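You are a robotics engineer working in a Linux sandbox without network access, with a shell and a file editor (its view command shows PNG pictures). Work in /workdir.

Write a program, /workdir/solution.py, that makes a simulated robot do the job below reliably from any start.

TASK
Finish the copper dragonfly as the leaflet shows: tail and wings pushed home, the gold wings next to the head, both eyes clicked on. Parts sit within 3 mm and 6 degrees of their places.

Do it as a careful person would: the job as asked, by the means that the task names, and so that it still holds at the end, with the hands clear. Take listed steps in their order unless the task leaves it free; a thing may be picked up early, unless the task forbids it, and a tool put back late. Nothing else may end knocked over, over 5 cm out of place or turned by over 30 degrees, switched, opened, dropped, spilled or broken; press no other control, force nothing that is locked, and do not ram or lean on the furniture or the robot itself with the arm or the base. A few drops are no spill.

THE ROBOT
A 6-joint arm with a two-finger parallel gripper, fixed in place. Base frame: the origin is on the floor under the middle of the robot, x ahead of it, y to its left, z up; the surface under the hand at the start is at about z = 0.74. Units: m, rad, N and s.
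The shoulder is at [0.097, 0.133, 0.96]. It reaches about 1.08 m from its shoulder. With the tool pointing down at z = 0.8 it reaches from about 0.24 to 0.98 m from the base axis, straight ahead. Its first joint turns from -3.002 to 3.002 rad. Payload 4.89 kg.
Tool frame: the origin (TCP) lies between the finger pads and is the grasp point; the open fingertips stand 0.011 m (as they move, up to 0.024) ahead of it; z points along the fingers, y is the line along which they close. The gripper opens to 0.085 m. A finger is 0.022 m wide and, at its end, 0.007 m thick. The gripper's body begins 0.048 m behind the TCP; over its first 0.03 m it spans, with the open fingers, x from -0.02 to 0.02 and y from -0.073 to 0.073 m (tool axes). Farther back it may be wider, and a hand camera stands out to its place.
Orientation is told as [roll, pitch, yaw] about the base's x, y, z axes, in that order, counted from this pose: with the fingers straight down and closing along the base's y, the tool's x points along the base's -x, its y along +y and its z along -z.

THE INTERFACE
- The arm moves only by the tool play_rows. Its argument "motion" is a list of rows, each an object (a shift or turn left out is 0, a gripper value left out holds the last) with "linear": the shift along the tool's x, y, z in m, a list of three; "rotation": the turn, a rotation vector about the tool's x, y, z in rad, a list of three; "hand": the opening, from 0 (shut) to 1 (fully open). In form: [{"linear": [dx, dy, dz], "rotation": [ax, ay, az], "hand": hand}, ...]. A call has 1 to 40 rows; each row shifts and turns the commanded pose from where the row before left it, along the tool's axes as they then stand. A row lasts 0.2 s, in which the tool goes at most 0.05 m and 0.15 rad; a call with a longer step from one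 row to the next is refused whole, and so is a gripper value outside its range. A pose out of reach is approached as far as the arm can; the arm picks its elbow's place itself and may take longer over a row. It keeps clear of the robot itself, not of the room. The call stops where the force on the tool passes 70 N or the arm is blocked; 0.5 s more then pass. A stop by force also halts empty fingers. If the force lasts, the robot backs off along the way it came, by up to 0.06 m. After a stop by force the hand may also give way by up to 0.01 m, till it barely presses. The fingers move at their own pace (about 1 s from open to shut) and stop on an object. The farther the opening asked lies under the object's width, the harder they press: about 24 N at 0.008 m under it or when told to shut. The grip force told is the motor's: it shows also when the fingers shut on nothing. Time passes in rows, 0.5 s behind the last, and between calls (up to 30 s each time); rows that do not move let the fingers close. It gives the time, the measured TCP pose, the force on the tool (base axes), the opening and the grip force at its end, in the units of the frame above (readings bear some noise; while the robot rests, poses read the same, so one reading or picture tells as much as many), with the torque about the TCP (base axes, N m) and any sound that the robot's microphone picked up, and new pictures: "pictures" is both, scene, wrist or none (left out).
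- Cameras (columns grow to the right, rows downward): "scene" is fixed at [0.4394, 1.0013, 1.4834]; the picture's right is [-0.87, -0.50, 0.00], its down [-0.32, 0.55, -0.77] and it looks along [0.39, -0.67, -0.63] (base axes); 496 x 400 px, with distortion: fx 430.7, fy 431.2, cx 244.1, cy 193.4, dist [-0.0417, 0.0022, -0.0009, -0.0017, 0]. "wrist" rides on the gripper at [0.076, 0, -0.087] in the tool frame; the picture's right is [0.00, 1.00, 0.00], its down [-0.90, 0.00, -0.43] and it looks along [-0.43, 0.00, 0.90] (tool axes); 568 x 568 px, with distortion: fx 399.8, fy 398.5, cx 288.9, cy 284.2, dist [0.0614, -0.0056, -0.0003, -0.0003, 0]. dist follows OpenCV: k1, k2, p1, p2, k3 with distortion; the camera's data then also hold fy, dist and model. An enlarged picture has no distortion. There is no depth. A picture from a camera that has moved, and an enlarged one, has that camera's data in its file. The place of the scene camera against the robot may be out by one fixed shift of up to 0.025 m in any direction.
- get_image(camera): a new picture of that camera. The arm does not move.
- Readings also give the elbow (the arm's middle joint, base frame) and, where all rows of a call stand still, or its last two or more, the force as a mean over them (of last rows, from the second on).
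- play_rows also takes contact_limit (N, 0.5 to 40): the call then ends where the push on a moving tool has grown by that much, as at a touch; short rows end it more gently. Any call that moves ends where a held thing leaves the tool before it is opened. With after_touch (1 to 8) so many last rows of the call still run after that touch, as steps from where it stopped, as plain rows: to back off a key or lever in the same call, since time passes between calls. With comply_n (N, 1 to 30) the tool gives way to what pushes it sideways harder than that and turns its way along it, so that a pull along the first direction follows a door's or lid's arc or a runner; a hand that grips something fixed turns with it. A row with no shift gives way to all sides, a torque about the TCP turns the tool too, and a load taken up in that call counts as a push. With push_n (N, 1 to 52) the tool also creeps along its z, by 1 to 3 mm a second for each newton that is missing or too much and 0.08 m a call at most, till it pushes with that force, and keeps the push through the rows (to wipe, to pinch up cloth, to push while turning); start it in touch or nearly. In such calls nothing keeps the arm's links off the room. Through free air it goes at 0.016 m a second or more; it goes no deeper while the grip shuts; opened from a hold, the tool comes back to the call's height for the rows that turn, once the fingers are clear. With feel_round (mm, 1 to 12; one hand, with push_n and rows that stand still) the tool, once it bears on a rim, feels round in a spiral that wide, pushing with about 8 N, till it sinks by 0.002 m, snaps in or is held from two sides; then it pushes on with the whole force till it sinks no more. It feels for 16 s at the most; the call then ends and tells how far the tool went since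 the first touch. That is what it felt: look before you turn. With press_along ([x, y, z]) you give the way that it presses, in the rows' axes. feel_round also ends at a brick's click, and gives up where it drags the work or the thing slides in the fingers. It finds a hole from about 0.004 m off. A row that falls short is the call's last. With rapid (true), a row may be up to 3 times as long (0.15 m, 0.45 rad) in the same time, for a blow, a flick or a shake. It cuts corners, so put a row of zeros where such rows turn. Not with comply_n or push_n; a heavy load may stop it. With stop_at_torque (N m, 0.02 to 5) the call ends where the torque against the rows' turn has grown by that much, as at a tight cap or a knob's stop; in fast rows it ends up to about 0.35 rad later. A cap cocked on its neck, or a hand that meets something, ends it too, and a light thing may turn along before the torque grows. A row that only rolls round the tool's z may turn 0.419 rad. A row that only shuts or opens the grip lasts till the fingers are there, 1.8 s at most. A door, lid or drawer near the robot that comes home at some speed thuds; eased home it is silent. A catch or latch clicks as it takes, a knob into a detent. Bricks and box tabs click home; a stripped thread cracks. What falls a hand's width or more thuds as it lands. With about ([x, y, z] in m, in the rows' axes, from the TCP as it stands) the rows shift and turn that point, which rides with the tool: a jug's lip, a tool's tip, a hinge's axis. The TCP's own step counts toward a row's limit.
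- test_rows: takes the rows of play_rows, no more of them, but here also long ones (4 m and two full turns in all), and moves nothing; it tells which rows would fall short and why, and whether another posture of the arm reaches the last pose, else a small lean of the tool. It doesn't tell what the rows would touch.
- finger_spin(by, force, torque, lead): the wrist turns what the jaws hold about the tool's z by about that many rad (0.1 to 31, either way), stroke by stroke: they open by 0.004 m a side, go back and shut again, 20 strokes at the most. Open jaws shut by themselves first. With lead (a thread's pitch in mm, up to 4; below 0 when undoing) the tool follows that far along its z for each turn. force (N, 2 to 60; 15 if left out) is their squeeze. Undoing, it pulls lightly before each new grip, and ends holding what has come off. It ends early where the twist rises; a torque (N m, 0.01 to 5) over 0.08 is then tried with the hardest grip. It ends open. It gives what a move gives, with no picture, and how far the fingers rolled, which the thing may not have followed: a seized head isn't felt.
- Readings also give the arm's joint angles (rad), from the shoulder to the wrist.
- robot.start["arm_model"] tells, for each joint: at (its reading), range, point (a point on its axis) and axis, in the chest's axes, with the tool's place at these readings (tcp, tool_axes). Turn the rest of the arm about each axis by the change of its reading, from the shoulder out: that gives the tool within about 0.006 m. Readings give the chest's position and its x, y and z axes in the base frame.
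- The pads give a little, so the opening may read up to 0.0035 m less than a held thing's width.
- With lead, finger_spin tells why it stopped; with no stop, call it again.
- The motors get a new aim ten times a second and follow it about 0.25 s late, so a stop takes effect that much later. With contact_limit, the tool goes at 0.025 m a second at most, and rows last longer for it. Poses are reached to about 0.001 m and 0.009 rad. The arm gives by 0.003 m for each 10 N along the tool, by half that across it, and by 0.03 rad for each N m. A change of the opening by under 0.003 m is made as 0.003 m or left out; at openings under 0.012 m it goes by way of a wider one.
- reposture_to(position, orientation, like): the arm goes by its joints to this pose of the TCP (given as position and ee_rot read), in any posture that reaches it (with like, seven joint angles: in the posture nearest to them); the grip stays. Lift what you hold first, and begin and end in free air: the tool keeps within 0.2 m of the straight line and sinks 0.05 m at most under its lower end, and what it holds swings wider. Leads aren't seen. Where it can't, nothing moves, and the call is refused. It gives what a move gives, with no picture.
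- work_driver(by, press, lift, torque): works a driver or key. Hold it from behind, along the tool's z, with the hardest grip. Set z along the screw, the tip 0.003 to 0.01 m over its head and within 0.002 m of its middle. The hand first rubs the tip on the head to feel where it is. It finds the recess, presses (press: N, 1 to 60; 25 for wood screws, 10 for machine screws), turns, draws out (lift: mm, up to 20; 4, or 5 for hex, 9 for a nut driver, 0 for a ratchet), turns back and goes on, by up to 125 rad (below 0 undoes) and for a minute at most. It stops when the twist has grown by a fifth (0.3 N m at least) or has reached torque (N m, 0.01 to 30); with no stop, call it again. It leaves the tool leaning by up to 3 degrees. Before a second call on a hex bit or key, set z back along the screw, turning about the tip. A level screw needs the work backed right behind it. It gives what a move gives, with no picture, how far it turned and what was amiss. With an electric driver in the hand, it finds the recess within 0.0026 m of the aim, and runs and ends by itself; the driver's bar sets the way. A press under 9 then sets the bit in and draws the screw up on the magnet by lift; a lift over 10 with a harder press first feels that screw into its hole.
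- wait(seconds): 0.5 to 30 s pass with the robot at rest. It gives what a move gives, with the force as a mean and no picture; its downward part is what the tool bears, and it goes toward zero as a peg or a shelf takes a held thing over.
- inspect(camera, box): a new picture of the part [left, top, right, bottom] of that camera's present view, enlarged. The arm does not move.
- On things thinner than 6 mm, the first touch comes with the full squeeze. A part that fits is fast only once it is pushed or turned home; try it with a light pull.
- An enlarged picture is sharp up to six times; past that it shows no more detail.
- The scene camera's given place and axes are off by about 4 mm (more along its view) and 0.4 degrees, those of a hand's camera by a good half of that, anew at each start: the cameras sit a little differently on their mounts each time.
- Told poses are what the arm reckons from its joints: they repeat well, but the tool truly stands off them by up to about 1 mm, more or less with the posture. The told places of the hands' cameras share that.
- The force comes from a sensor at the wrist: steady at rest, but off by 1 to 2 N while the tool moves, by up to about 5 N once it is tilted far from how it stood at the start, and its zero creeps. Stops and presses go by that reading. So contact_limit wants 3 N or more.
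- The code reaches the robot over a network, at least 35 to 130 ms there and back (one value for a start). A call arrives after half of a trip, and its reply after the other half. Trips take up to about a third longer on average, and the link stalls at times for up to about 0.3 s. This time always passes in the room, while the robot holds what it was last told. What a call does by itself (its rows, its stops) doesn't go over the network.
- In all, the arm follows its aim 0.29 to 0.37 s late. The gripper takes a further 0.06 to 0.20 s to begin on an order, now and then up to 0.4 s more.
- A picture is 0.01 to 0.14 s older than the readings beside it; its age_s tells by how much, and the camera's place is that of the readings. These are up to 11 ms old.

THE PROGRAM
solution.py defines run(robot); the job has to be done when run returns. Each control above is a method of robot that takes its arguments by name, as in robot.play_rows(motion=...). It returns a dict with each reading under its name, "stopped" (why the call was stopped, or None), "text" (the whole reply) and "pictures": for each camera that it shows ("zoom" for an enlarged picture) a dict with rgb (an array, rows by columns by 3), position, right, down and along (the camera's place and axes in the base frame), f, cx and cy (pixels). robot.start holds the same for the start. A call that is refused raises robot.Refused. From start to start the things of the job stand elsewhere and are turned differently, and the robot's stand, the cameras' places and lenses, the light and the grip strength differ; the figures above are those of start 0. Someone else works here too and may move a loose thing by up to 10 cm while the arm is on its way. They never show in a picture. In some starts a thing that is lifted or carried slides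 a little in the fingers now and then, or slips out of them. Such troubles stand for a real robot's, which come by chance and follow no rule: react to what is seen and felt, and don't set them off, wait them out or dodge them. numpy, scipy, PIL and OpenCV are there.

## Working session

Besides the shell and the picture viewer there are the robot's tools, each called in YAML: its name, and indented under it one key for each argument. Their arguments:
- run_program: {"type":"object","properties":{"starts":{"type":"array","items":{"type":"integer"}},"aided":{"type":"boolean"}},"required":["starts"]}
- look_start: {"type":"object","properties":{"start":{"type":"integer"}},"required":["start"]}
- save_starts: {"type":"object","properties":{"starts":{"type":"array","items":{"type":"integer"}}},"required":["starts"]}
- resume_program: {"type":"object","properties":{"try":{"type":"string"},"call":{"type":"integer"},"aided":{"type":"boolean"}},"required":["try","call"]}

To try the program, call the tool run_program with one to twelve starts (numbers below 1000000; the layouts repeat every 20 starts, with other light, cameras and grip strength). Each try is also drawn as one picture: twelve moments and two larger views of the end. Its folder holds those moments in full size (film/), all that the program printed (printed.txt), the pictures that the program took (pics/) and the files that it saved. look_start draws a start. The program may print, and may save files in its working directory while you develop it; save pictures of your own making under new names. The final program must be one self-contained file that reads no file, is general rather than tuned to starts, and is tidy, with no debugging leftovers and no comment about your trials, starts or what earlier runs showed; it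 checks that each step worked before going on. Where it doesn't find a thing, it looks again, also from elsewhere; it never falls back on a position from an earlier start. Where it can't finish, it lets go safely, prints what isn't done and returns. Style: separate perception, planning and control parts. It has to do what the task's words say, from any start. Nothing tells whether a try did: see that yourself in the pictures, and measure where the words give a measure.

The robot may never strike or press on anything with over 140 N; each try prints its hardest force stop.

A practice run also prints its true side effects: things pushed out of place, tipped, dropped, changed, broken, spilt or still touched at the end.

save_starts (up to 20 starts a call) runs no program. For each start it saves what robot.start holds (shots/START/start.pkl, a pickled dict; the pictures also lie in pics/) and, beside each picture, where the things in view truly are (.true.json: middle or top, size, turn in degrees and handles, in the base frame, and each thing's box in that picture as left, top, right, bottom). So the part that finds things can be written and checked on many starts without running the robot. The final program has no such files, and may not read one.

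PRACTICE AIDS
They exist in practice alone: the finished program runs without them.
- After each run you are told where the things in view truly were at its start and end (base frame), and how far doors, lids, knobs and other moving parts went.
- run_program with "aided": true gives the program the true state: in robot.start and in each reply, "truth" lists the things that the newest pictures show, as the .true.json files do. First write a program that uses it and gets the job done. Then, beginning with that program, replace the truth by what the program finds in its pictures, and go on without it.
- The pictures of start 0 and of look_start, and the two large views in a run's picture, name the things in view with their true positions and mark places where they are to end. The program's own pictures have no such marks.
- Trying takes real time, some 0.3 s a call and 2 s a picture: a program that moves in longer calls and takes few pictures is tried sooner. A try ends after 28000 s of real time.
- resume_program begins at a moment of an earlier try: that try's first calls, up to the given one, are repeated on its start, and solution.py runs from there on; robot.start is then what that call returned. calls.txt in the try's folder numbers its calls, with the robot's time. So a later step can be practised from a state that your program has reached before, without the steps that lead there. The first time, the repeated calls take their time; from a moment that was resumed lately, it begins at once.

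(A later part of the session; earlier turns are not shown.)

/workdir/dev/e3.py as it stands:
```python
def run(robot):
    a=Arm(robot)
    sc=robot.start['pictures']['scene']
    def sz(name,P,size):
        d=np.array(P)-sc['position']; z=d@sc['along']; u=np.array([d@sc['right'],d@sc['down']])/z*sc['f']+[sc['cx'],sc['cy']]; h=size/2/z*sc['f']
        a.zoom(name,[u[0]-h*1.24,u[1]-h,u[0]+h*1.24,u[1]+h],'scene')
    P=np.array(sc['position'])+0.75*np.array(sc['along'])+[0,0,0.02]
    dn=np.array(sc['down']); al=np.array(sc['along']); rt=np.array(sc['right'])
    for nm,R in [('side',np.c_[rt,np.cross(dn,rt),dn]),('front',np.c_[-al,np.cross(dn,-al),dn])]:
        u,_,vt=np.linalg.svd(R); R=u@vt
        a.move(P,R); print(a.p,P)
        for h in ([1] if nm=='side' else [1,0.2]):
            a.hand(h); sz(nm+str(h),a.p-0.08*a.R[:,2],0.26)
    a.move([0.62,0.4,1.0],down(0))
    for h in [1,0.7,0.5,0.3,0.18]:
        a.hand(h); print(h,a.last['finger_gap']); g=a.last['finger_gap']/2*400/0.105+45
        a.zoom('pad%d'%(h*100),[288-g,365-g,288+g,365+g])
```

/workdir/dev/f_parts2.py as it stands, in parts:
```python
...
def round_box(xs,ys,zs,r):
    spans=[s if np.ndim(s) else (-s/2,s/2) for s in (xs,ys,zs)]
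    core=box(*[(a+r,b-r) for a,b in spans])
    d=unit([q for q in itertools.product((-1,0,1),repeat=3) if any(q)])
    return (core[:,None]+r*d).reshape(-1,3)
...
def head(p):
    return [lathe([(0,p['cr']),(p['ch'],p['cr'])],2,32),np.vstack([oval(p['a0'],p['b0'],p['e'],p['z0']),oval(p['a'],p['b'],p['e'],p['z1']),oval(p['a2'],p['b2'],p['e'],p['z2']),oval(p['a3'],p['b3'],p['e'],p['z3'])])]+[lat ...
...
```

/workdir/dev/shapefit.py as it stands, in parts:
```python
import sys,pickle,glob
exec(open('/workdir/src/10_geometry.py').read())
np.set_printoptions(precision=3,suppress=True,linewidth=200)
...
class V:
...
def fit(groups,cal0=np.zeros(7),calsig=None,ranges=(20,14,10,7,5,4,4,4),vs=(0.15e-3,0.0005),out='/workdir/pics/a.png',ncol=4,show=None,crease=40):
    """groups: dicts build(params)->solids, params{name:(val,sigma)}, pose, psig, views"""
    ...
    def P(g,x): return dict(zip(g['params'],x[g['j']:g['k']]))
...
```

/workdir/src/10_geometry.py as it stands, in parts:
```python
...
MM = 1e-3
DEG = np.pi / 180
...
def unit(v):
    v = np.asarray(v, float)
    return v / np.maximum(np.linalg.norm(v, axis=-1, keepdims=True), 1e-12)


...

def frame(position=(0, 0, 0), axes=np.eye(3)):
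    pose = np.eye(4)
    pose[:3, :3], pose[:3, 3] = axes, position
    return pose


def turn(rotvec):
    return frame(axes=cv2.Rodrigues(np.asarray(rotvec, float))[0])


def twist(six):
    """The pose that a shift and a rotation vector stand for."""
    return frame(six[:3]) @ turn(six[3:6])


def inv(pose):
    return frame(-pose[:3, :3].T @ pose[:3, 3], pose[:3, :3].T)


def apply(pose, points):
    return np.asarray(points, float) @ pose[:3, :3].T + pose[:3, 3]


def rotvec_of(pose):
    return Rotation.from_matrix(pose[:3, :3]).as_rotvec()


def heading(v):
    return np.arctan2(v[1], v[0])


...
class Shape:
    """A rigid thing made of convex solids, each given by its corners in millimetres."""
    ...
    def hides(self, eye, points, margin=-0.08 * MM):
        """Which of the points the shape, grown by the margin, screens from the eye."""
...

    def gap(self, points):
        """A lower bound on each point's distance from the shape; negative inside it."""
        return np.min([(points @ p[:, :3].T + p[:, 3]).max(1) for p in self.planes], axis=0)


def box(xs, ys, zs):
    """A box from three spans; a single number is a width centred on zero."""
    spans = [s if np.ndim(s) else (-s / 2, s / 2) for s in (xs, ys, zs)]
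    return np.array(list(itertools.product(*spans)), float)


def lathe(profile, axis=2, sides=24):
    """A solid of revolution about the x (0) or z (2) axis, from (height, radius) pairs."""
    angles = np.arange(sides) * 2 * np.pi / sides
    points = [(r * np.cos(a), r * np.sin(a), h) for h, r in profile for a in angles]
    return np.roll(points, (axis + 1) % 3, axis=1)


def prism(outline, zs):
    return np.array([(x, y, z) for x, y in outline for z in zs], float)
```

```bash
cd /workdir && R=$(ls -d runs/*_start0 | tail -1); echo $R; cat > dev/f_hand.py <<EOF
exec(open('/workdir/dev/shapefit.py').read())
CAL=np.array([-1.685,1.848,-0.442,-1.486,1.266,-4.312,-1.0])*1e-3
D='/workdir/$R/'
def pads(p): return [box((-p['x'],p['x']),(s*p['g'],s*(p['g']+p['t'])),(p['z1']-p['l'],p['z1'])) for s in (1,-1)]
G=[]
for h,z in [(100,11),(70,18),(50,21),(30,23),(18,23.7)]:
    g=pickle.load(open(D+f'pad{h}.pkl','rb'))['rep'].get('finger_gap',0.085*h/100)*500
    print(h,g)
    G.append(dict(build=pads,params=dict(x=(11,.001),g=(g,1),t=(5,1),l=(37.5,.5),z1=(z,1)),pose=np.eye(4),psig=[1e-3,1e-3,1e-6,1e-6,1e-6,1e-3],hand=True,views=[V(D+f'pad{h}.pkl')]))
fit(G,CAL,[1e-6]*7,ranges=(20,14,9,8,7,6,5,4,4,4),show=[0,2,3,4],ncol=4)
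ims=[]
for nm,ax in [('side1',0),('front1',1),('front0.2',1)]:
    v=V(D+nm+'.pkl'); s=2.0
    u,w=np.meshgrid(np.arange(-130,130,1/s),np.arange(-220,40,1/s)); P=np.zeros(u.shape+(3,)); P[...,ax]=u*MM; P[...,2]=w*MM
    c=apply(inv(v.cam)@v.tool,P); q=(c[...,:2]/c[...,2:]*v.f+v.c).astype(np.float32)
    im=cv2.remap((255*(v.rgb[:,:,::-1]/255)**0.6).astype(np.uint8),q[...,0],q[...,1],cv2.INTER_LINEAR)
    for k in range(-120,130,20): cv2.line(im,(int((k+130)*s),0),(int((k+130)*s),999),(0,0,255) if k==0 else (255,200,0),1)
    for k in range(-220,40,20): cv2.line(im,(0,int((k+220)*s)),(999,int((k+220)*s)),(0,0,255) if k==0 else (255,200,0),1)
    ims.append(im)
a=cv2.imread('/workdir/pics/a.png'); b=np.hstack(ims); a=cv2.resize(a,None,fx=b.shape[1]/a.shape[1],fy=b.shape[1]/a.shape[1],interpolation=cv2.INTER_AREA)
cv2.imwrite('/workdir/pics/a.png',np.vstack([a,b]))
EOF
python3 dev/f_hand.py
```

```text
runs/005_start0Traceback (most recent call last):
  File "/workdir/dev/f_hand.py", line 7, in <module>
    g=pickle.load(open(D+f'pad{h}.pkl','rb'))['rep'].get('finger_gap',0.085*h/100)*500
                  ~~~~^^^^^^^^^^^^^^^^^^^^^^
FileNotFoundError: [Errno 2] No such file or directory: '/workdir/runs/005_start0/pad100.pkl'
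```

View /workdir/pics/a.png

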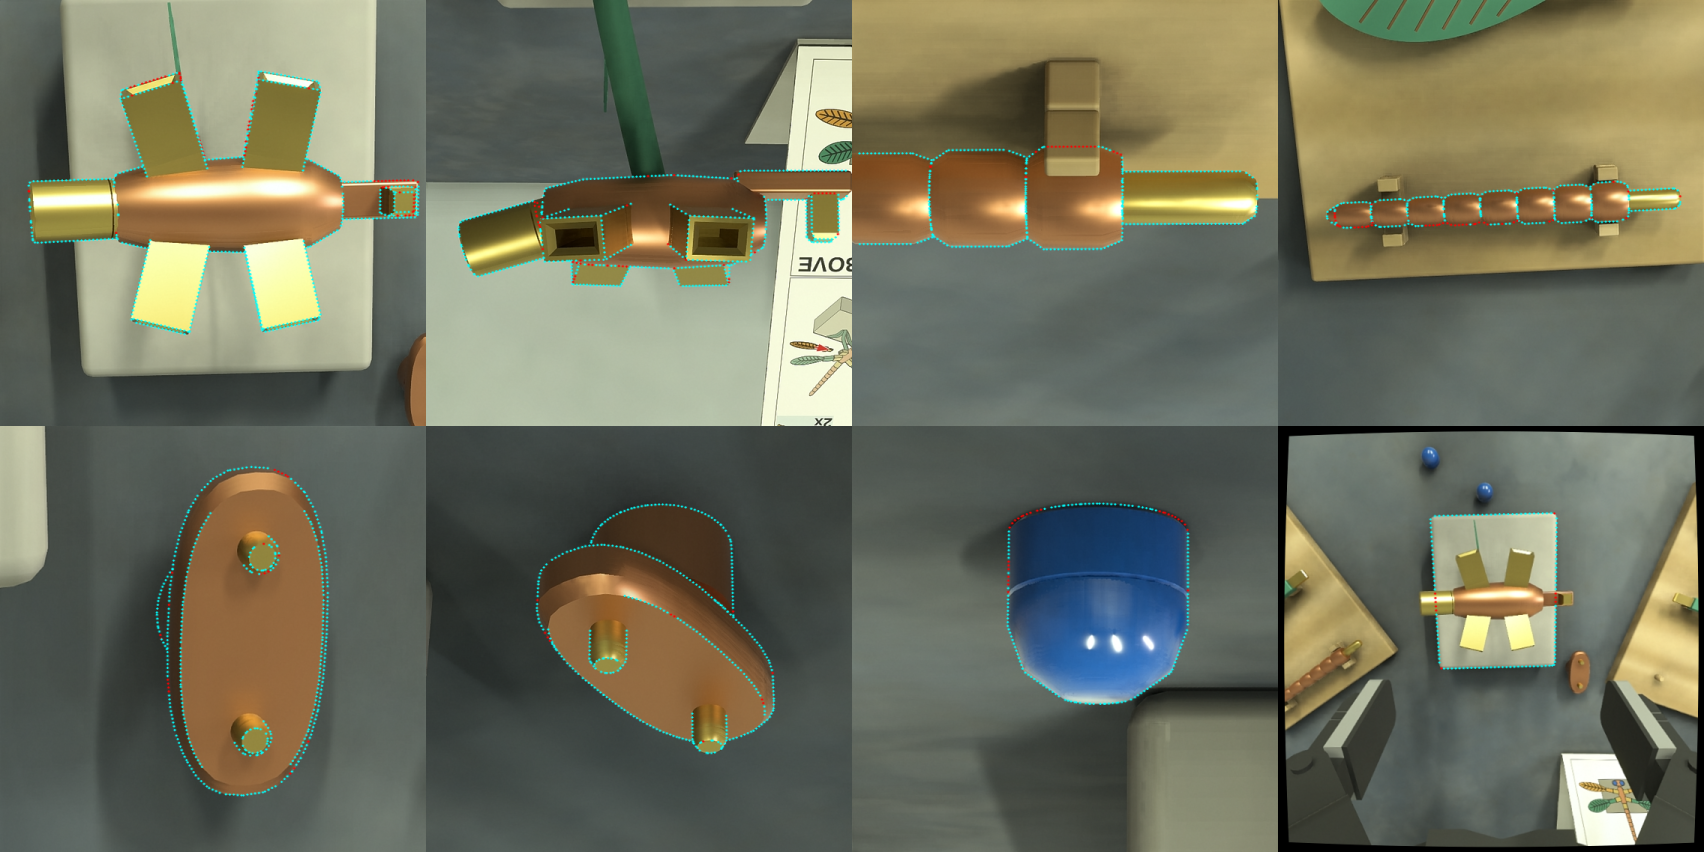

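```bash
cd /workdir && sed -i "s/\[288-g,365-g,288+g,365+g\]/np.clip([288-g,355-g,288+g,355+g],0,568)/" dev/e3.py && cat dev/base.py dev/e3.py > solution.py
```

```text
(no output)
```

run_program:
  starts: [0]
  aided: true

```text
start 0: the program ran to its end; ended at 23 s after 19 calls; force stops 0; side effects: none; picture: runs/006_start0/film.png
truly, at the start (base frame, m): dragonfly body middle [0.787, 0.286, 0.817], turned -178.0 degrees; narrow gold wing middle [0.734, 0.567, 0.774], turned 71.0 degrees; narrow gold wing middle [0.74, -0.013, 0.774], turned -55.0 degrees; broad green wing middle [0.812, 0.532, 0.774], turned 71.0 degrees; broad green wing middle [0.806, 0.042, 0.774], turned -55.0 degrees; jointed tail middle [0.877, 0.088, 0.774], turned -55.0 degrees; dragonfly head middle [0.874, 0.38, 0.754], turned -180.0 degrees; bead eye middle [0.684, 0.275, 0.748], turned 151.0 degrees; bead eye middle [0.651, 0.22, 0.748], turned 22.0 degrees; tail board middle [0.805, 0.038, 0.757], turned -55.0 degrees
truly, at the end (base frame, m): dragonfly body middle [0.787, 0.286, 0.817], turned -178.0 degrees; narrow gold wing middle [0.734, 0.567, 0.774], turned 71.0 degrees; broad green wing middle [0.812, 0.532, 0.774], turned 71.0 degrees; broad green wing middle [0.806, 0.042, 0.774], turned -55.0 degrees; jointed tail middle [0.877, 0.088, 0.774], turned -55.0 degrees; dragonfly head middle [0.874, 0.38, 0.754], turned -180.0 degrees; bead eye middle [0.684, 0.275, 0.748], turned 151.0 degrees; bead eye middle [0.651, 0.22, 0.748], turned 22.0 degrees; head board middle [0.81, 0.535, 0.756], turned -109.0 degrees
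[0.7289 0.4979 1.0285] [0.729125 0.4982   1.028575]
[0.7286 0.4986 1.0286] [0.729125 0.4982   1.028575]
1 0.0852
0.7 0.06
0.5 0.0429
0.3 0.0261
0.18 0.0147
```

```bash
cd /workdir && R=$(ls -d runs/*_start0 | tail -1); sed -i "s#runs/005_start0#$R#" dev/f_hand.py; python3 dev/f_hand.py | grep -v "view shift"
```

```text
100 42.5
70 29.750000000000004
50 21.25
30 12.750000000000002
18 7.65
inl 0.4382530120481928 rms 0.3394488873958607 cal [-1.685  1.848 -0.442 -1.486  1.266 -4.312 -1.   ] sd [0.001 0.001 0.001 0.001 0.001 0.001 0.001]
pose [0.225 1.489 0.   ] [ 0.     0.    -0.024]
x=11.00(0.00)  g=42.65(0.14)  t=6.62(0.07)  l=37.50(0.16)  z1=11.14(0.33)
pose [0.401 0.713 0.   ] [ 0.     0.    -0.045]
x=11.00(0.00)  g=30.85(0.10)  t=5.06(0.04)  l=37.42(0.19)  z1=18.93(0.36)
pose [0.393 0.702 0.   ] [ 0.     0.    -0.061]
x=11.00(0.00)  g=22.30(0.06)  t=5.03(0.03)  l=37.35(0.17)  z1=21.96(0.32)
pose [-1.039 -0.135  0.   ] [ 0.     0.    -0.006]
x=11.00(0.00)  g=13.25(0.09)  t=5.13(0.04)  l=37.30(0.25)  z1=22.67(0.71)
pose [ 0.471 -0.263  0.   ] [ 0.    0.   -0.04]
x=11.00(0.00)  g=7.29(0.06)  t=5.01(0.05)  l=37.45(0.38)  z1=24.11(0.73)
```

View /workdir/pics/a.png

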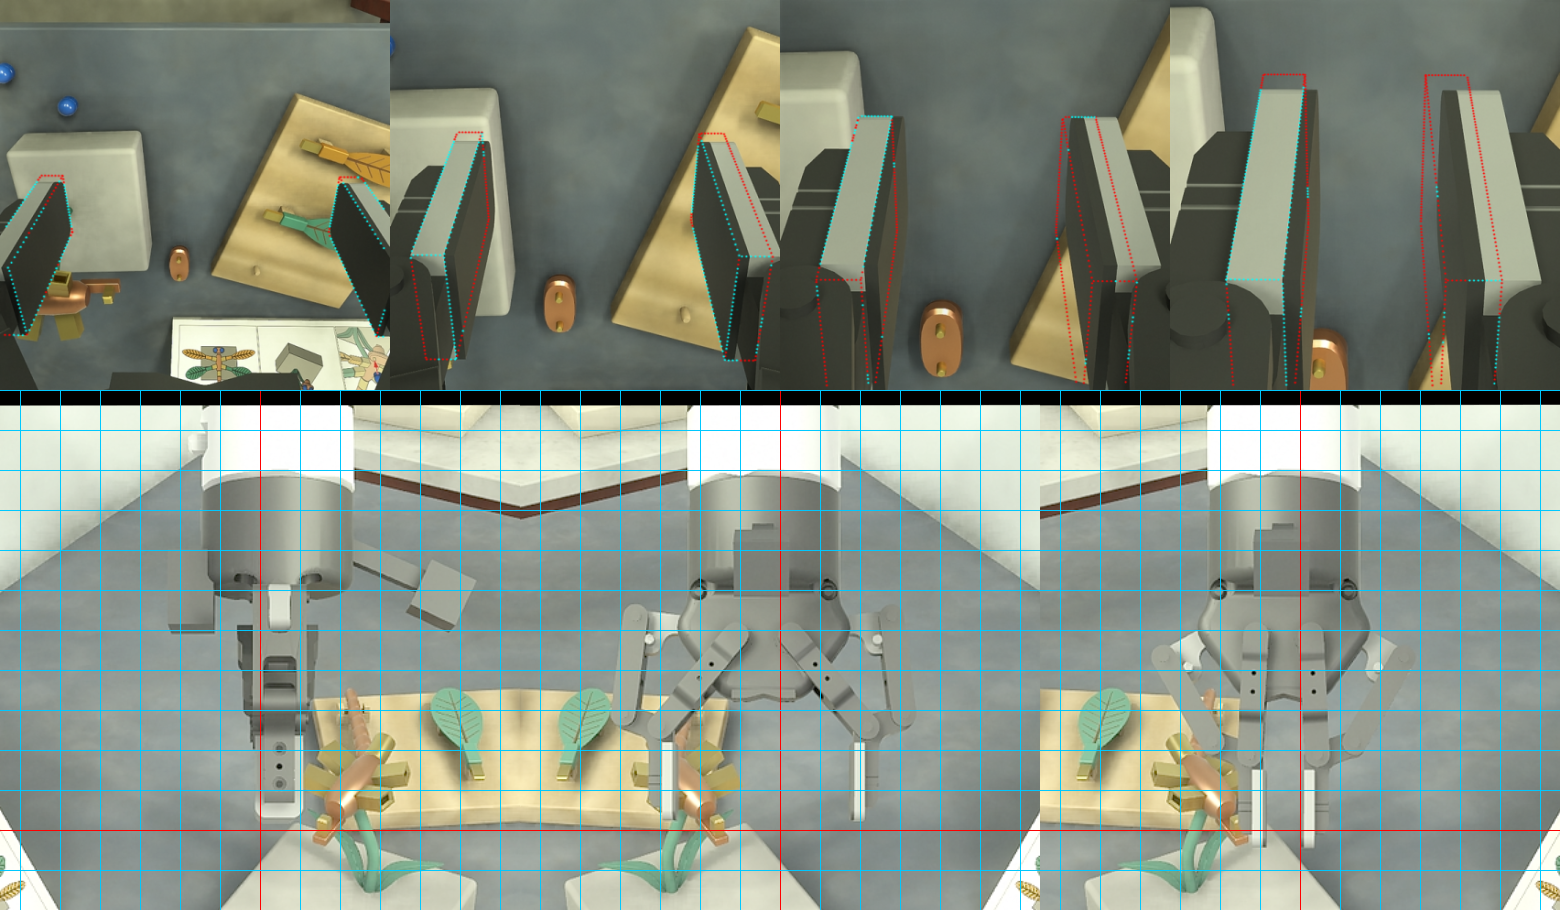

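```bash
cd /workdir && python3 - <<'EOF'
s=open('src/10_geometry.py').read()
a=s.index("    def gap(self, points):"); b=s.index("def box(")
s=s[:a].rstrip()+"\n\n\n"+s[b:]
s=s.replace('''def lathe(''','''def round_box(xs, ys, zs, radius):
    corners = box(xs, ys, zs)
    core = corners - radius * np.sign(corners - corners.mean(0))
    rays = unit([d for d in itertools.product((-1, 0, 1), repeat=3) if any(d)])
    return (core[:, None] + radius * rays).reshape(-1, 3)


def lathe(''')
open('src/10_geometry.py','w').write(s)
EOF
cat > src/20_kit.py <<'EOF'


# ======================================================================================
# The kit and the hand
# ======================================================================================

TABLE_HEIGHT = 0.74
BODY_HEIGHT = 140 * MM
STONE_HEIGHT = 44 * MM
BOARD_HEIGHT = 18 * MM
RACK_HEIGHT = 34 * MM
BOARD_SIZE = np.array([170, 235]) * MM


def socket(x, y, z, azimuth, rise):
    """A socket's mouth on the body; its x axis points out of the hole."""
    return frame(np.array([x, y, z]) * MM) @ turn(Z * azimuth * DEG) @ turn(-Y * rise * DEG)


# The body's frame lies on the thorax's axis over the middle of the stone, x toward the head.
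TAIL_SEAT = socket(-49.2, 0, 7.55, 180, 16)
REAR_SEATS = [socket(-17.4, side * 30.05, 9.6, side * 105, 18) for side in (1, -1)]
FRONT_SEATS = [socket(16.3, side * 30.33, 9.6, side * 79, 18) for side in (1, -1)]
HEAD_SEAT = frame((46 * MM, 0, -7 * MM)) @ turn(Z * 90 * DEG)
EYE_SEATS = [frame((side * 13.5 * MM, 0, 23 * MM)) for side in (1, -1)]  # in the head's frame

WING_SOCKETS = [apply(seat, box((-24, 0), 15, 10) * MM) / MM for seat in REAR_SEATS + FRONT_SEATS]
BODY = Shape(WING_SOCKETS + [
    apply(TAIL_SEAT, lathe([(-22, 7.75), (-0.5, 7.75), (0, 7.25)], 0, 36) * MM) / MM,
    np.vstack([box((42.5, 49.5), 7, (-7, 3.5)), box((43.5, 48.5), 5, (5,))]),
    round_box((23, 53), 10, (-13, -7), 0.7),
    lathe([(-28, 9), (-18, 11.4), (5, 12.5), (22, 11.5), (30, 7)], 0)])
BODY_BULK = Shape(WING_SOCKETS + [
    apply(TAIL_SEAT, box((-22, 0), 15.5, 15.5) * MM) / MM,
    box((42.5, 49.5), 7, (-7, 5)), box((23, 53), 10, (-13, -7)),
    lathe([(-28, 10), (5, 13.5), (22, 12.5), (30, 7.5)], 0, 8),
    box((-30, 20), 110, (-96, -25)), box(24, 24, (-25, 0)), box(120, 150, (-140, -96))])


def wing_shape(length, half_widths):
    """A wing: origin at the shoulder, the tab along -x, the blade along +x."""
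    stations = 25 + (length - 25) * np.array([0, .1, .2, .3, .4, .5, .6, .7, .8, .88, .95, 1])
    blade = [(x, side * w) for x, w in zip(stations, half_widths) for side in (1, -1)]
    return Shape([np.vstack([box((-18.5, 0), 9, 4), box((-20,), 7, 2)]),
                  round_box((0, 26), 12, 9, 1), prism(blade, (-0.4, 0.4))])


def tail_shape():
    """The tail: origin at the shoulder, the pin along -x, the beads along +x."""
    solids = [lathe([(-20.4, 2.8), (-18.5, 4), (0, 4)], 0)]
    for bead in range(8):
        x, r = 14.5 * bead, 7.8 - 0.41 * bead
        end = [(x + 12, r), (x + 14.5, 0.79 * r)] if bead < 7 else [(x + 10, r), (119.6, 1.7)]
        solids.append(lathe([(x, 0.84 * r), (x + 3, r)] + end, 0))
    return Shape(solids)


def head_shape():
    """The head: origin under the collar, the eye pins side by side along x."""
    angles = np.arange(32) * np.pi / 16
    ring = np.c_[np.cos(angles), np.sin(angles)]
    ring = np.sign(ring) * np.abs(ring) ** 0.79
    layers = [(17.8, 8.5, 12.5), (24.1, 11.5, 16), (24.1, 11.5, 21), (22, 10.5, 23)]
    pin = lathe([(22, 2.6), (27.9, 2.6), (29, 1.9)], sides=16)
    return Shape([lathe([(0, 11), (15, 11)], sides=32),
                  np.vstack([prism(ring * (a, b), (z,)) for a, b, z in layers]),
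                  pin + 13.5 * X, pin - 13.5 * X], crease=42 * DEG)


def fingertip(gap):
    """How far the fingertips stand ahead of the TCP at this opening."""
    return np.sqrt((57 * MM) ** 2 - (gap / 2 - 6 * MM) ** 2) - 32.8 * MM


def finger_shape(gap):
    half, tip = gap / 2 / MM, fingertip(gap) / MM
    finger = [box(22, (half, half + 7), (tip - 38, tip)),
              box(16, (half + 6, half + 14), (tip - 40, tip - 6)),
              np.vstack([box(30, (half, half + 20), (tip - 37,)),
                         box(40, (half, half + 36), (tip - 48,)), box(40, (5, 76), (-70,))])]
    return Shape([solid * (1, side, 1) for solid in finger for side in (1, -1)])


def hand_spheres(gap):
    """Rows of x, y, z and radius that cover the hand, with room to spare behind the fingers."""
    half, tip = gap / 2 / MM, fingertip(gap) / MM
    side = [(x, half + 3.5, tip - 3.5 - z, 3.5) for x in (-7.5, -2.5, 2.5, 7.5) for z in range(0, 36, 5)]
    side += [(0, half + 7, tip - z, 9) for z in (17, 26, 35)]
    side += [(x, y, z, 17) for x in (-8, 8)
             for y, z in np.linspace((half + 19, tip - 50), (57 + half / 8, -70), 4)]
    side += [(0, 22, -68, 26), (0, 22, -92, 30)]
    middle = [(82, 0, -101, 28), (52, 0, -113, 16)] + [(0, 0, z, 46) for z in range(-120, -290, -24)]
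    return np.vstack([side, np.array(side) * (1, -1, 1, 1), middle]) * MM


@dataclass(eq=False)
class Grasp:
    tool: np.ndarray  # the tool's pose in the part's frame
    width: float
    cost: float


def grasps(point, width, overlap, spins, leans, cost=0.0):
    """Grasps from above on a point of a part, leaning about the line along which the jaws close.

    The lowest corner of the pads reaches `overlap` past the point. Millimetres and degrees.
    """
    found = []
    for spin, lean in itertools.product(spins, np.array(leans) * DEG):
        past = 4 + (overlap - 4 - 7 * abs(np.sin(lean))) * np.cos(lean)
        aside = (overlap - 4 - 7 * abs(np.sin(lean))) * -np.sin(lean)
        tool = (frame(np.array(point) * MM) @ turn(Z * spin * DEG) @ turn(Y * (np.pi + lean))
                @ frame((aside * MM, 0, past * MM - fingertip(width * MM))))
        found.append(Grasp(tool, width * MM, cost + 3 * lean ** 2))
    return found


@dataclass(eq=False)
class Kind:
    name: str
    colour: str
    shape: Shape
    bulk: Shape        # a plain outer form, for keeping clear of it
    symmetries: list   # turns that leave it looking and fitting the same
    rests: list        # the ways it can lie on a level surface at z = 0, the handiest first
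    grasps: list
    axis: np.ndarray   # the way it comes off its seat
    depth: float       # how far it travels from first meeting its seat until it is home

    @property
    def middle(self):
        return (self.shape.corners.min(0) + self.shape.corners.max(0)) / 2

    @property
    def size(self):
        return np.linalg.norm(np.ptp(self.shape.corners, axis=0))


def spins_about(axis, count):
    return [turn(axis * 2 * np.pi * k / count) for k in range(count)]


def resting(shape, rotvec):
    pose = turn(np.array(rotvec) * DEG)
    return frame(-Z * apply(pose, shape.corners)[:, 2].min()) @ pose


def wing_kind(name, colour, length, half_widths):
    shape, half = wing_shape(length, half_widths), max(half_widths)
    blade = [(x, side * w) for x, w in ((26, 7), (55, half), (length - 15, half), (length, 8)) for side in (1, -1)]
    return Kind(name, colour, shape, Shape([box((-20, 0), 9, 4), box((0, 26), 12, 9), prism(blade, (-2, 2))]),
                spins_about(X, 2), [resting(shape, (0, 2, 0))],
                grasps((14, 0, 0), 12, 10, (0, 180), (0, 10, -10, 20, -20)), X, 20 * MM)


def tail_kind():
    shape = tail_shape()
    return Kind("tail", "copper", shape, Shape([box((-20, 0), 8, 8), box((0, 120), 15, 15)]),
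                spins_about(X, 24), [resting(shape, (0, 1.6, 0))],
                grasps((27, 0, 0), 14.6, 10, (0, 180), (0, 12, -12, 24, -24, 36, -36)), X, 20 * MM)


def head_kind():
    shape = head_shape()
    return Kind("head", "copper", shape, Shape([box(22, 22, (0, 13)), box(48, 23, (13, 23)), box(32, 5, (23, 29))]),
                spins_about(Z, 2), [resting(shape, (tilt, 0, 0)) for tilt in (0, 87, 145)],
                grasps((0, 0, 18.5), 23, 11, (0,), (0, 12, -12, 24, -24, 36, -36))
                + grasps((0, 0, 18.5), 48.2, 10, (90,), (0, 15, -15, 30, -30, 43, -43, 55, -55), cost=0.8),
                Z, 12 * MM)


def eye_kind():
    shape = Shape([lathe([(0, 8.5), (9.3, 8.5), (13.4, 7.05), (15.9, 3.6), (16.5, 0.5)], sides=32)])
    return Kind("eye", "blue", shape, Shape([lathe([(0, 9), (16.5, 9)], sides=8)]),
                spins_about(Z, 24), [resting(shape, (tilt, 0, 0)) for tilt in (0, 90)],
                grasps((0, 0, 6), 17, 4, (0,), (0, 12, -12, 24, -24)), Z, 6 * MM)


GREEN_WING = wing_kind("green wing", "green", 115, (6.6, 10.9, 14.5, 17.4, 19.5, 20.8, 21, 20, 17.4, 13.8, 9.2, 3))
GOLD_WING = wing_kind("gold wing", "gold", 130, (4.9, 8.7, 11.7, 13.9, 15.1, 15.5, 15.1, 14, 11.9, 9.4, 6.4, 2.3))
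TAIL, HEAD, EYE = tail_kind(), head_kind(), eye_kind()
EOF
cat > src/30_fit.py <<'EOF'


# ======================================================================================
# Perception
# ======================================================================================

def camera_pose(picture):
    axes = np.c_[picture["right"], picture["down"], picture["along"]]
    return frame(picture["position"], Rotation.from_matrix(axes).as_matrix())


class View:
    """A wrist picture as a pinhole camera gives it, and the fingers that stand in it."""

    def __init__(self, picture, tool, gap, mount_error):
        self.f, self.centre = picture["f"], np.array([picture["cx"], picture["cy"]])
        self.rgb = np.ascontiguousarray(picture["rgb"], np.uint8)
        self.size = np.array(self.rgb.shape[1::-1])
        self.border = 6
        if picture.get("dist") is not None:
            ideal = np.array([[self.f, 0, self.centre[0]], [0, self.f, self.centre[1]], [0, 0, 1]])
            lens = ideal.copy()
            lens[1, 1] = picture["fy"]
            maps = cv2.initUndistortRectifyMap(lens, np.array(picture["dist"], float), None, ideal,
                                               tuple(map(int, self.size)), cv2.CV_32FC1)
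            self.rgb = cv2.remap(self.rgb, *maps, cv2.INTER_LINEAR, borderMode=cv2.BORDER_REPLICATE)
            self.border = 16
        self.smooth = cv2.GaussianBlur(self.rgb.astype(np.float32), (0, 0), 0.9)
        self.camera, self.tool = camera_pose(picture) @ mount_error, tool
        self.fingers = finger_shape(gap)

    def pinhole(self, points):
        return points[..., :2] / np.maximum(points[..., 2:], 1e-3) * self.f + self.centre

    def project(self, points):
        return self.pinhole(apply(inv(self.camera), points))

    def rays(self, pixels):
        flat = (np.asarray(pixels, float) - self.centre) / self.f
        return np.concatenate([flat, np.ones_like(flat[..., :1])], -1) @ self.camera[:3, :3].T

    def on_level(self, pixels, height):
        """Where the pixels' rays meet a level plane."""
        rays = self.rays(pixels)
        return self.camera[:3, 3] + rays * (height - self.camera[2, 3]) / np.minimum(rays[..., 2:], -1e-3)

    def shows(self, points):
        """Which points lie in the picture and are not behind the fingers."""
        pixels, to_tool = self.project(points), inv(self.tool)
        inside = ((pixels > self.border) & (pixels < self.size - 1 - self.border)).all(1)
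        return inside & ~self.fingers.hides((to_tool @ self.camera)[:3, 3], apply(to_tool, points), 0.7 * MM)

    def pixel_size(self, point):
        return max(apply(inv(self.camera), point)[2], 0.03) / self.f

    def outline(self, shape, pose, screens=(), spacing=5):
        """The shape's visible edge points (in its own frame), their pixels and their normals."""
        eye = self.camera[:3, 3]
        step = spacing * self.pixel_size(pose[:3, 3])
        points, tangents, _ = shape.outline(apply(inv(pose), eye), step)
        placed = apply(pose, points)
        seen = self.shows(placed)
        for other, other_pose in screens:
            seen &= ~other.hides(apply(inv(other_pose), eye), apply(inv(other_pose), placed), 0.4 * MM)
        pixels = self.project(placed[seen])
        along = unit(self.project(apply(pose, (points + 0.1 * MM * tangents)[seen])) - pixels)
        return points[seen], pixels, along[:, ::-1] * (-1, 1)

    def edges_near(self, pixels, normals, reach, keep=4):
        """Offsets along the normals of the strongest sharp edges; soft shading does not count."""
        steps = np.arange(-reach - 5, reach + 6)
        across = pixels[:, None] + steps[:, None] * normals[:, None]
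        profile = 0
        for slide in range(-2, 3):
            at = (across + slide * normals[:, None, ::-1] * (-1, 1)).astype(np.float32)
            profile = profile + cv2.remap(self.smooth, at, None, cv2.INTER_LINEAR, borderMode=cv2.BORDER_REPLICATE) / 5
        slope = (profile[:, 2:] - profile[:, :-2]) / 2
        here, around = slope[:, 3:-3], (slope[:, :-6] + slope[:, 6:]) / 2
        steep = np.linalg.norm(here, axis=2)
        sharp = np.minimum(((here - around) * here).sum(2) / (steep + 1e-6), steep)[:, 1:-1]
        before, peak, after = steep[:, :-2], steep[:, 1:-1], steep[:, 2:]
        is_edge = ((peak >= before) & (peak > after) & (sharp > 1.2) & (sharp > 0.4 * peak)
                   & (sharp > 0.15 * sharp.max(1, keepdims=True)))
        offsets = steps[5:-5] + 0.5 * (before - after) / np.minimum(before - 2 * peak + after, -1e-6)
        best = np.argsort(-sharp * is_edge, axis=1)[:, :keep]
        return np.take_along_axis(np.where(is_edge, offsets, 1e3), best, 1)


@dataclass
class Fit:
    pose: np.ndarray
    score: float  # the share of the visible outline that lies on edges in the pictures


def align(shape, views, place, unknowns, reach, screens=()):
    """Moves a shape's outline onto the edges in the views.

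    place(x) gives the shape's pose as each view sees it; x is scaled to its prior's spread.
    Returns x and the share of the outline that met an edge.
    """
    x, score = np.zeros(unknowns), 0.0
    first = np.clip(reach / views[0].pixel_size(place(x)[0][:3, 3]), 4, 60)
    for span in np.r_[np.geomspace(first, 4, 6), 4].round().astype(int):
        poses = place(x)
        nudged = [place(x + 0.01 * nudge) for nudge in np.eye(unknowns)]
        slopes, offsets = [], []
        for k, view in enumerate(views):
            points, pixels, normals = view.outline(shape, poses[k], screens)
            if len(points):
                offsets.append(view.edges_near(pixels, normals, span))
                slopes.append(np.stack([((view.project(apply(n[k], points)) - pixels) * normals).sum(1)
                                        for n in nudged], 1) / 0.01)
        if sum(map(len, offsets)) < 12:
            return x, 0.0
        slopes, offsets, step = np.vstack(slopes), np.vstack(offsets), np.zeros(unknowns)
        for limit in np.maximum(span * 0.85 ** np.arange(8), 1.5):
            misses = offsets - (slopes @ step)[:, None]
            miss = misses[np.arange(len(misses)), np.abs(misses).argmin(1)]
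            weighted = slopes.T * np.clip(1 - (miss / limit) ** 2, 0, 1) ** 2 / limit ** 2
            step = np.linalg.solve(weighted @ slopes + np.eye(unknowns), weighted @ (miss + slopes @ step) - x)
        x, score = x + step, float(np.mean(np.abs(miss) < 1.3))
    return x, score


def refine(shape, pose, views, spread, reach, axes=np.eye(3), pivot=None, screens=()):
    """The pose near the given one that fits the views.

    spread: how far it may be off along and about the axes, in millimetres and degrees.
    """
    if pivot is None:
        pivot = apply(pose, shape.corners.mean(0))
    about, scale = frame(pivot, axes), np.array(spread) * np.repeat([MM, DEG], 3)
    local = inv(about) @ pose

    def place(x):
        return [about @ twist(x * scale) @ local] * len(views)

    x, score = align(shape, views, place, 6, reach, screens)
    return Fit(place(x)[0], score)


def calibrate(pose, views):
    """The body's pose and the error in the camera's mounting, from views from several sides."""
    body_spread = np.r_[[5 * MM] * 3, 0.1 * DEG, 0.1 * DEG, 3 * DEG]
    mount_spread = np.repeat([2 * MM, 0.25 * DEG], 3)
    arm_spread = np.full(3, 0.15 * MM)

    def unpack(x):
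        return pose @ twist(x[:6] * body_spread), twist(x[6:12] * mount_spread), x[12:].reshape(-1, 3) * arm_spread

    def place(x):
        body, error, shifts = unpack(x)
        return [v.camera @ inv(frame(shift) @ v.camera @ error) @ body for v, shift in zip(views, shifts)]

    x, score = align(BODY, views, place, 12 + 3 * len(views), 8 * MM)
    body, error, _ = unpack(x)
    return Fit(body, score), error


class EdgeMap:
    """A shrunken view's edges, sorted by direction and widened, for matching whole outlines."""

    SHRINK, BINS = 3, 12

    def __init__(self, view):
        self.view = view
        small = cv2.resize(view.smooth, None, fx=1 / self.SHRINK, fy=1 / self.SHRINK, interpolation=cv2.INTER_AREA)
        small = np.log(small + 20)
        du, dv = (cv2.Sobel(small, cv2.CV_32F, *order) / 8 for order in ((1, 0), (0, 1)))
        uu, vv, uv = (du * du).sum(2), (dv * dv).sum(2), (du * dv).sum(2)
        strength, angle = (uu + vv) / (uu + vv + 0.05 ** 2), np.arctan2(2 * uv, uu - vv) / 2
        self.layers = []
        for k in range(self.BINS):
            layer = (strength * np.cos(angle - k * np.pi / self.BINS) ** 12).astype(np.float32)
            self.layers.append(cv2.GaussianBlur(cv2.dilate(layer, np.ones((3, 3))), (0, 0), 1))

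    def match(self, shape, pose, reach):
        """How well the outline fits when slid by up to `reach`, and that slide in pixels."""
        _, pixels, normals = self.view.outline(shape, pose, spacing=10)
        if len(pixels) < 8:
            return 0.0, np.zeros(2)
        span = int(min(reach / self.view.pixel_size(pose[:3, 3]) / self.SHRINK, 90)) + 1
        layers = np.pad(self.layers, ((0, 0), (span, span + 1), (span, span + 1)))
        bins = np.round(np.arctan2(normals[:, 1], normals[:, 0]) / np.pi * self.BINS).astype(int) % self.BINS
        cells = ((pixels + 0.5) / self.SHRINK).astype(int)
        votes = sum(layers[k, v:v + 2 * span + 1, u:u + 2 * span + 1] for k, (u, v) in zip(bins, cells))
        row, column = np.unravel_index(votes.argmax(), votes.shape)
        return votes.max() / len(pixels), (np.array([column, row]) - span) * self.SHRINK


def propose(shape, view, attitudes, spot, reach, count=4):
    """The likeliest poses near a spot, from attitudes (a height and a turn each) slid on the level."""
    edges, found = EdgeMap(view), []
    middle = (shape.corners.min(0) + shape.corners.max(0)) / 2
    pixel = view.project(spot)
    for attitude in attitudes:
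        centre = apply(attitude, middle)
        score, slide = edges.match(shape, frame(view.on_level(pixel, centre[2]) - centre) @ attitude, reach)
        found.append(Fit(frame(view.on_level(pixel + slide, centre[2]) - centre) @ attitude, score))
    return sorted(found, key=lambda fit: -fit.score)[:count]
EOF
cat > src/50_plan.py <<'EOF'


# ======================================================================================
# Planning
# ======================================================================================

class Trouble(Exception):
    """A step could not be planned or did not work."""


class Kinematics:
    """The six-joint arm in its elbow-up posture, with the lengths that the robot reports."""

    def __init__(self, start):
        model = start["arm_model"]
        point, axis = np.array(model["point"]), np.array(model["axis"])
        self.shoulder = point[0] + start["chest position"]
        self.upper = np.linalg.norm(np.cross(point[3] - point[1], axis[1]))
        self.fore = np.linalg.norm(np.cross(point[4] - point[3], axis[1]))
        self.aside = (point[5] - point[0]) @ axis[1]
        self.wrist = abs((point[6] - point[5]) @ axis[5])
        self.hand = (model["tcp"] - point[5]) @ axis[6]
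        limits = np.delete(model["range"], 2, axis=0)
        self.low = np.maximum(limits[:, 0] + 0.12, [-9, -9, 0.2, -9, 0.5, -9])
        self.high = np.minimum(limits[:, 1] - 0.12, [9, 9, 9, 9, np.pi - 0.5, 9])

    def joints(self, tool):
        """The joint angles for a pose of the tool, or None if it is out of reach."""
        z = tool[:3, 2]
        centre = tool[:3, 3] - self.hand * z - self.shoulder
        radius = np.hypot(*centre[:2])
        if radius < 2 * self.aside:
            return None
        pan = heading(centre) - np.arcsin(self.aside / radius)
        out, left = np.array([np.cos(pan), np.sin(pan), 0]), np.array([-np.sin(pan), np.cos(pan), 0])
        pitch = np.arctan2(-z[2], z @ out)
        link = out * np.sin(pitch) + Z * np.cos(pitch)
        ahead, up = (centre - self.wrist * link) @ out, (centre - self.wrist * link)[2]
        cosine = (ahead ** 2 + up ** 2 - self.upper ** 2 - self.fore ** 2) / (2 * self.upper * self.fore)
        if abs(cosine) > 1:
            return None
        elbow = np.arccos(cosine)
        lift = np.arctan2(ahead, up) - np.arctan2(self.fore * np.sin(elbow), self.upper + self.fore * cosine)
        q = np.array([pan, lift, elbow, lift + elbow + np.pi / 2 - pitch, np.arccos(z @ left),
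                      np.arctan2(tool[:3, 1] @ link, -tool[:3, 0] @ link)])
        return q if (q > self.low).all() and (q < self.high).all() else None

    def posture(self, q):
        """The tool's pose at these joint angles, and spheres that cover the forearm and wrist."""
        out, left = np.array([np.cos(q[0]), np.sin(q[0]), 0]), np.array([-np.sin(q[0]), np.cos(q[0]), 0])
        pitch = q[1] + q[2] - q[3] + np.pi / 2
        upper, fore, link, square = (out * np.sin(a) + Z * np.cos(a)
                                     for a in (q[1], q[1] + q[2], pitch, pitch + np.pi / 2))
        elbow = self.shoulder + self.upper * upper
        wrist = elbow + self.fore * fore
        corner = wrist + self.aside * left
        z = square * np.sin(q[4]) + left * np.cos(q[4])
        y = left * np.sin(q[4]) - square * np.cos(q[4])
        tool = frame(corner + self.wrist * link + self.hand * z, np.array([-link, y, z]).T) @ turn(Z * q[5])
        centres = np.vstack([np.linspace(elbow, wrist, 10), np.linspace(wrist - 0.03 * left, corner, 5),
                             np.linspace(corner - 0.03 * link, corner + self.wrist * link, 4)])
        return tool, np.c_[centres, np.full(len(centres), 0.058)]


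def straight(start, goal, stride=0.04, sweep=0.13):
    """Poses along the straight way from start to goal, the start left out."""
    shift, rotvec = goal[:3, 3] - start[:3, 3], rotvec_of(inv(start) @ goal)
    count = int(max(np.linalg.norm(shift) / stride, np.linalg.norm(rotvec) / sweep)) + 1
    return [frame(shift * t) @ start @ turn(rotvec * t) for t in np.arange(1, count + 1) / count]


class Space:
    """What the arm has to keep clear of, and the ways that lead through it."""

    def __init__(self, kinematics, table, obstacles):
        self.kinematics, self.table = kinematics, table
        solids = [np.array([[0, 0, 1, -table]])]
        solids += [planes @ inv(pose) for shape, pose in obstacles for planes in shape.planes]
        self.planes = np.vstack(solids)
        self.firsts = np.cumsum([0] + [len(planes) for planes in solids[:-1]])

    def room(self, spheres):
        """The least gap between any of the spheres and any obstacle."""
        heights = self.planes[:, :3] @ spheres[:, :3].T + self.planes[:, 3:]
        return (np.maximum.reduceat(heights, self.firsts).min(0) - spheres[:, 3]).min()

    def clearance(self, tool, load):
        """The gap around the arm and the spheres it carries; -1 if the pose is out of reach."""
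        q = self.kinematics.joints(tool)
        if q is None:
            return -1.0
        carried = np.c_[apply(tool, load[:, :3]), load[:, 3]]
        return self.room(np.vstack([carried, self.kinematics.posture(q)[1]]))

    def raised(self, tool, height):
        """The pose lifted to a height, drawn in toward the shoulder as far as the reach asks."""
        inward = unit((self.kinematics.shoulder - tool[:3, 3]) * (1, 1, 0))
        for draw in np.arange(0, 0.2, 0.01):
            pose = frame(inward * draw + Z * max(height - tool[2, 3], 0)) @ tool
            if self.kinematics.joints(pose) is not None:
                return pose
        return None

    def sweep(self, start, goal):
        """Poses from start to goal with every joint turning evenly, so that none meets its end."""
        a, b = self.kinematics.joints(start), self.kinematics.joints(goal)
        count = int(max(np.linalg.norm(goal[:3, 3] - start[:3, 3]) / 0.03,
                        np.abs(b - a).max() / 0.11, abs(b[0] - a[0] - b[5] + a[5]) / 0.11)) + 1
        return [self.kinematics.posture(q)[0] for q in np.linspace(a, b, count + 1)[1:]]

    def route(self, start, goal, load):
        """The lowest way from start to goal that keeps well clear of everything."""
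        ends = [(pose[:3, 3], self.clearance(pose, load)) for pose in (start, goal)]
        best, best_slack = None, -np.inf
        for height in self.table + np.array([0, 0.14, 0.2, 0.24, 0.28, 0.33, 0.4]):
            top = [self.raised(pose, height) for pose in (start, goal)]
            if top[0] is None or top[1] is None:
                continue
            path = straight(start, top[0], 0.025) + self.sweep(*top) + straight(top[1], goal, 0.025)
            slack = min(self.clearance(pose, load)
                        - min([0.02] + [gap + 0.1 * np.linalg.norm(pose[:3, 3] - at) for at, gap in ends])
                        for pose in path)
            if slack > best_slack:
                best, best_slack = path, slack
            if slack > -3 * MM:
                return path
        if best is None or min(self.clearance(pose, load) for pose in best) < min(0, ends[0][1]) - MM:
            raise Trouble("there is no clear way for the arm")
        return best


def viewpoint(mount, target, azimuth, elevation, distance):
    """The tool's pose from which the camera sees the target just above the fingers."""
    def ray(dip):
        return np.array([np.cos(azimuth) * np.cos(dip), np.sin(azimuth) * np.cos(dip), -np.sin(dip)])

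    along, right = ray(elevation - 0.2), np.array([-np.sin(azimuth), np.cos(azimuth), 0])
    return frame(target - distance * ray(elevation), np.c_[right, np.cross(along, right), along]) @ inv(mount)


def choose_viewpoint(space, mount, target, azimuth, elevation, distance, marks=(), screens=()):
    """The free viewpoint nearest to the wished one from which nothing screens the marks."""
    load, options = hand_spheres(0.085), []
    for spin, dip, back in itertools.product(np.arange(-6, 6) * 30 * DEG, (0, -0.2, -0.4, -0.6, 0.2), (0, 0.05, 0.12)):
        options.append((abs(spin) + 3 * abs(dip) + 8 * back, spin, dip, back))
    best, best_cost = None, np.inf
    for cost, spin, dip, back in sorted(options):
        if cost > best_cost:
            break
        tool = viewpoint(mount, target, azimuth + spin, elevation + dip, distance + back)
        if space.clearance(tool, load) > 0.015:
            eye = (tool @ mount)[:3, 3]
            cost += 12 * sum(shape.hides(apply(inv(pose), eye), apply(inv(pose), marks)).mean() for shape, pose in screens)
            if cost < best_cost:
                best, best_cost = tool, cost
    if best is None:
        raise Trouble("there is no free place to look from")
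    return best
EOF
cat > src/70_arm.py <<'EOF'


# ======================================================================================
# Control
# ======================================================================================

class Arm:
    """The robot's calls, in terms of poses in the base frame."""

    FULL_GAP = 0.085
    TOOL_DOWN = np.diag([-1.0, 1.0, -1.0])

    def __init__(self, robot):
        self.robot = robot
        self.read(robot.start)
        self.aim = self.tool
        self.lens = robot.start["pictures"]["wrist"]
        self.told_mount = inv(self.tool) @ camera_pose(self.lens)
        self.mount_error = np.eye(4)

    @property
    def mount(self):
        return self.told_mount @ self.mount_error

    def read(self, reply):
        axes = Rotation.from_euler("xyz", reply["ee_rot"]).as_matrix() @ self.TOOL_DOWN
        self.tool = frame(reply["position"], axes)
        self.force, self.gap = np.array(reply["wrist_force"]), reply["finger_gap"]
        return reply

    def follow(self, path, **options):
        """Takes the tool through the poses; tells why the robot stopped early, if it did."""
        poses = [self.aim]
        for pose in path:
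            if not np.allclose(pose, poses[-1], atol=1e-6):
                poses += straight(poses[-1], pose, 0.048, 0.145)
        steps = [inv(a) @ b for a, b in zip(poses, poses[1:])]
        rows = [{"linear": step[:3, 3].tolist(), "rotation": rotvec_of(step).tolist()} for step in steps]
        for first in range(0, len(rows), 40):
            reply = self.read(self.robot.play_rows(motion=rows[first:first + 40], **options))
            self.aim = poses[min(first + 40, len(rows))]
            lag = inv(self.aim) @ self.tool
            if reply["stopped"] or np.linalg.norm(lag[:3, 3]) > 0.012 or np.linalg.norm(rotvec_of(lag)) > 0.06:
                self.aim = self.tool
                return reply["stopped"] or "the arm fell short"
        return None

    def travel(self, path):
        stopped = self.follow(path)
        if stopped:
            raise Trouble(f"a move was cut short ({stopped})")

    def slide(self, goal, stride=0.015, **options):
        return self.follow(straight(self.aim, goal, stride), **options)

    def settle(self, goal, point=(0, 0, 0.02), tolerance=0.45 * MM):
        """In free air, nudges the tool until the given point of it is where the goal has it."""
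        for _ in range(4):
            miss = apply(goal, point) - apply(self.tool, point)
            if np.linalg.norm(miss) < tolerance:
                break
            self.follow([frame(0.7 * miss) @ self.aim])

    def grip(self, gap):
        self.read(self.robot.play_rows(motion=[{"hand": float(np.clip(gap / self.FULL_GAP, 0, 1))}]))

    def view(self, picture):
        return View(picture, self.tool, self.gap, self.mount_error)

    def look(self):
        return self.view(self.robot.get_image(camera="wrist")["pictures"]["wrist"])

    def look_at(self, points, margin):
        """An enlarged view of the points and a margin around them."""
        seen = apply(inv(self.tool @ self.mount), np.atleast_2d(points))
        depth = np.maximum(seen[:, 2:], 0.03)
        pixels = seen[:, :2] / depth * self.lens["f"] + (self.lens["cx"], self.lens["cy"])
        width = min(self.lens["rgb"].shape[:2])
        pad = margin / depth * self.lens["f"]
        low, high = np.clip([(pixels - pad).min(0), (pixels + pad).max(0)], 0, width)
        side = int(np.clip((high - low).max(), width / 6, width))
        left, top = map(int, np.clip((low + high - side) / 2, 0, width - side))
        reply = self.robot.inspect(camera="wrist", box=[left, top, left + side, top + side])
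        return self.view(reply["pictures"]["zoom"])
EOF
cat > dev/e4.py <<'EOF'

import pickle
def run(robot):
    arm=Arm(robot); kin=Kinematics(robot.start)
    print(kin.joints(arm.tool),robot.start['joint angles'], np.abs(kin.posture(kin.joints(arm.tool))[0]-arm.tool).max())
    T={}; log=[]
    def note(r):
        for t in r.get('truth',[]): T[(t['name'],tuple(np.round(t['centre'],2)))]=t
        return r
    note(robot.start)
    class W:
        def __getattr__(s,k): return lambda **kw: note(getattr(robot,k)(**kw))
    arm.robot=W()
    tag=[None]; ov=arm.view
    def view(p): log.append((tag[0],p,arm.tool,arm.gap)); return ov(p)
    arm.view=view
    sp=Space(kin,0.74,[(Shape([box(3000,3000,(0,100))]),frame(Z*0.74))]); load=hand_spheres(0.085)
    for az in (-0.25,0.2,0.65):
        tg=np.array([0.78*np.cos(az),0.78*np.sin(az),0.74])
        g=viewpoint(arm.mount,tg,az,1.33,0.58)
        arm.travel(sp.route(arm.aim,g,load)); tag[0]='survey'; arm.look()
    ob=[]
    for t in T.values():
        P=frame(t['centre'])@turn(Z*t['yaw']*DEG)
        if 'body' in t['name']: B=frame([*t['centre'][:2],0.88])@turn(Z*(t['yaw']-90)*DEG); ob.append((BODY_BULK,B))
        else: ob.append((Shape([box(*np.array(t['size'])*1000)]),P))
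    sp=Space(kin,0.74,ob)
    az=heading(B[:3,3])
    for d,el in [(0,1.35),(1.5,1.1),(0,0.65),(-1.5,1.1)]:
        g=choose_viewpoint(sp,arm.mount,B[:3,3],az+d,el,0.2)
        arm.travel(sp.route(arm.aim,g,load)); tag[0]='body'; arm.look_at(B[:3,3],0.085 if el>1.3 else 0.065)
    for t in sorted(T.values(),key=lambda t:t['centre'][1]):
        if any(k in t['name'] for k in('board','leaflet','body')): continue
        c=np.array(t['centre'])
        g=choose_viewpoint(sp,arm.mount,c,heading(c),1.3,0.25,c+box(30,30,1)*MM,[(BODY_BULK,B)])
        arm.travel(sp.route(arm.aim,g,load)); tag[0]=t; arm.look_at(c,t['size'][0]/2+0.025)
    pickle.dump((list(T.values()),log),open('data.pkl','wb'))
EOF
cat src/*.py dev/e4.py > solution.py; python3 -c "
import time;t=time.time();import solution;print(time.time()-t)"
```

```text
1.2672107219696045
```

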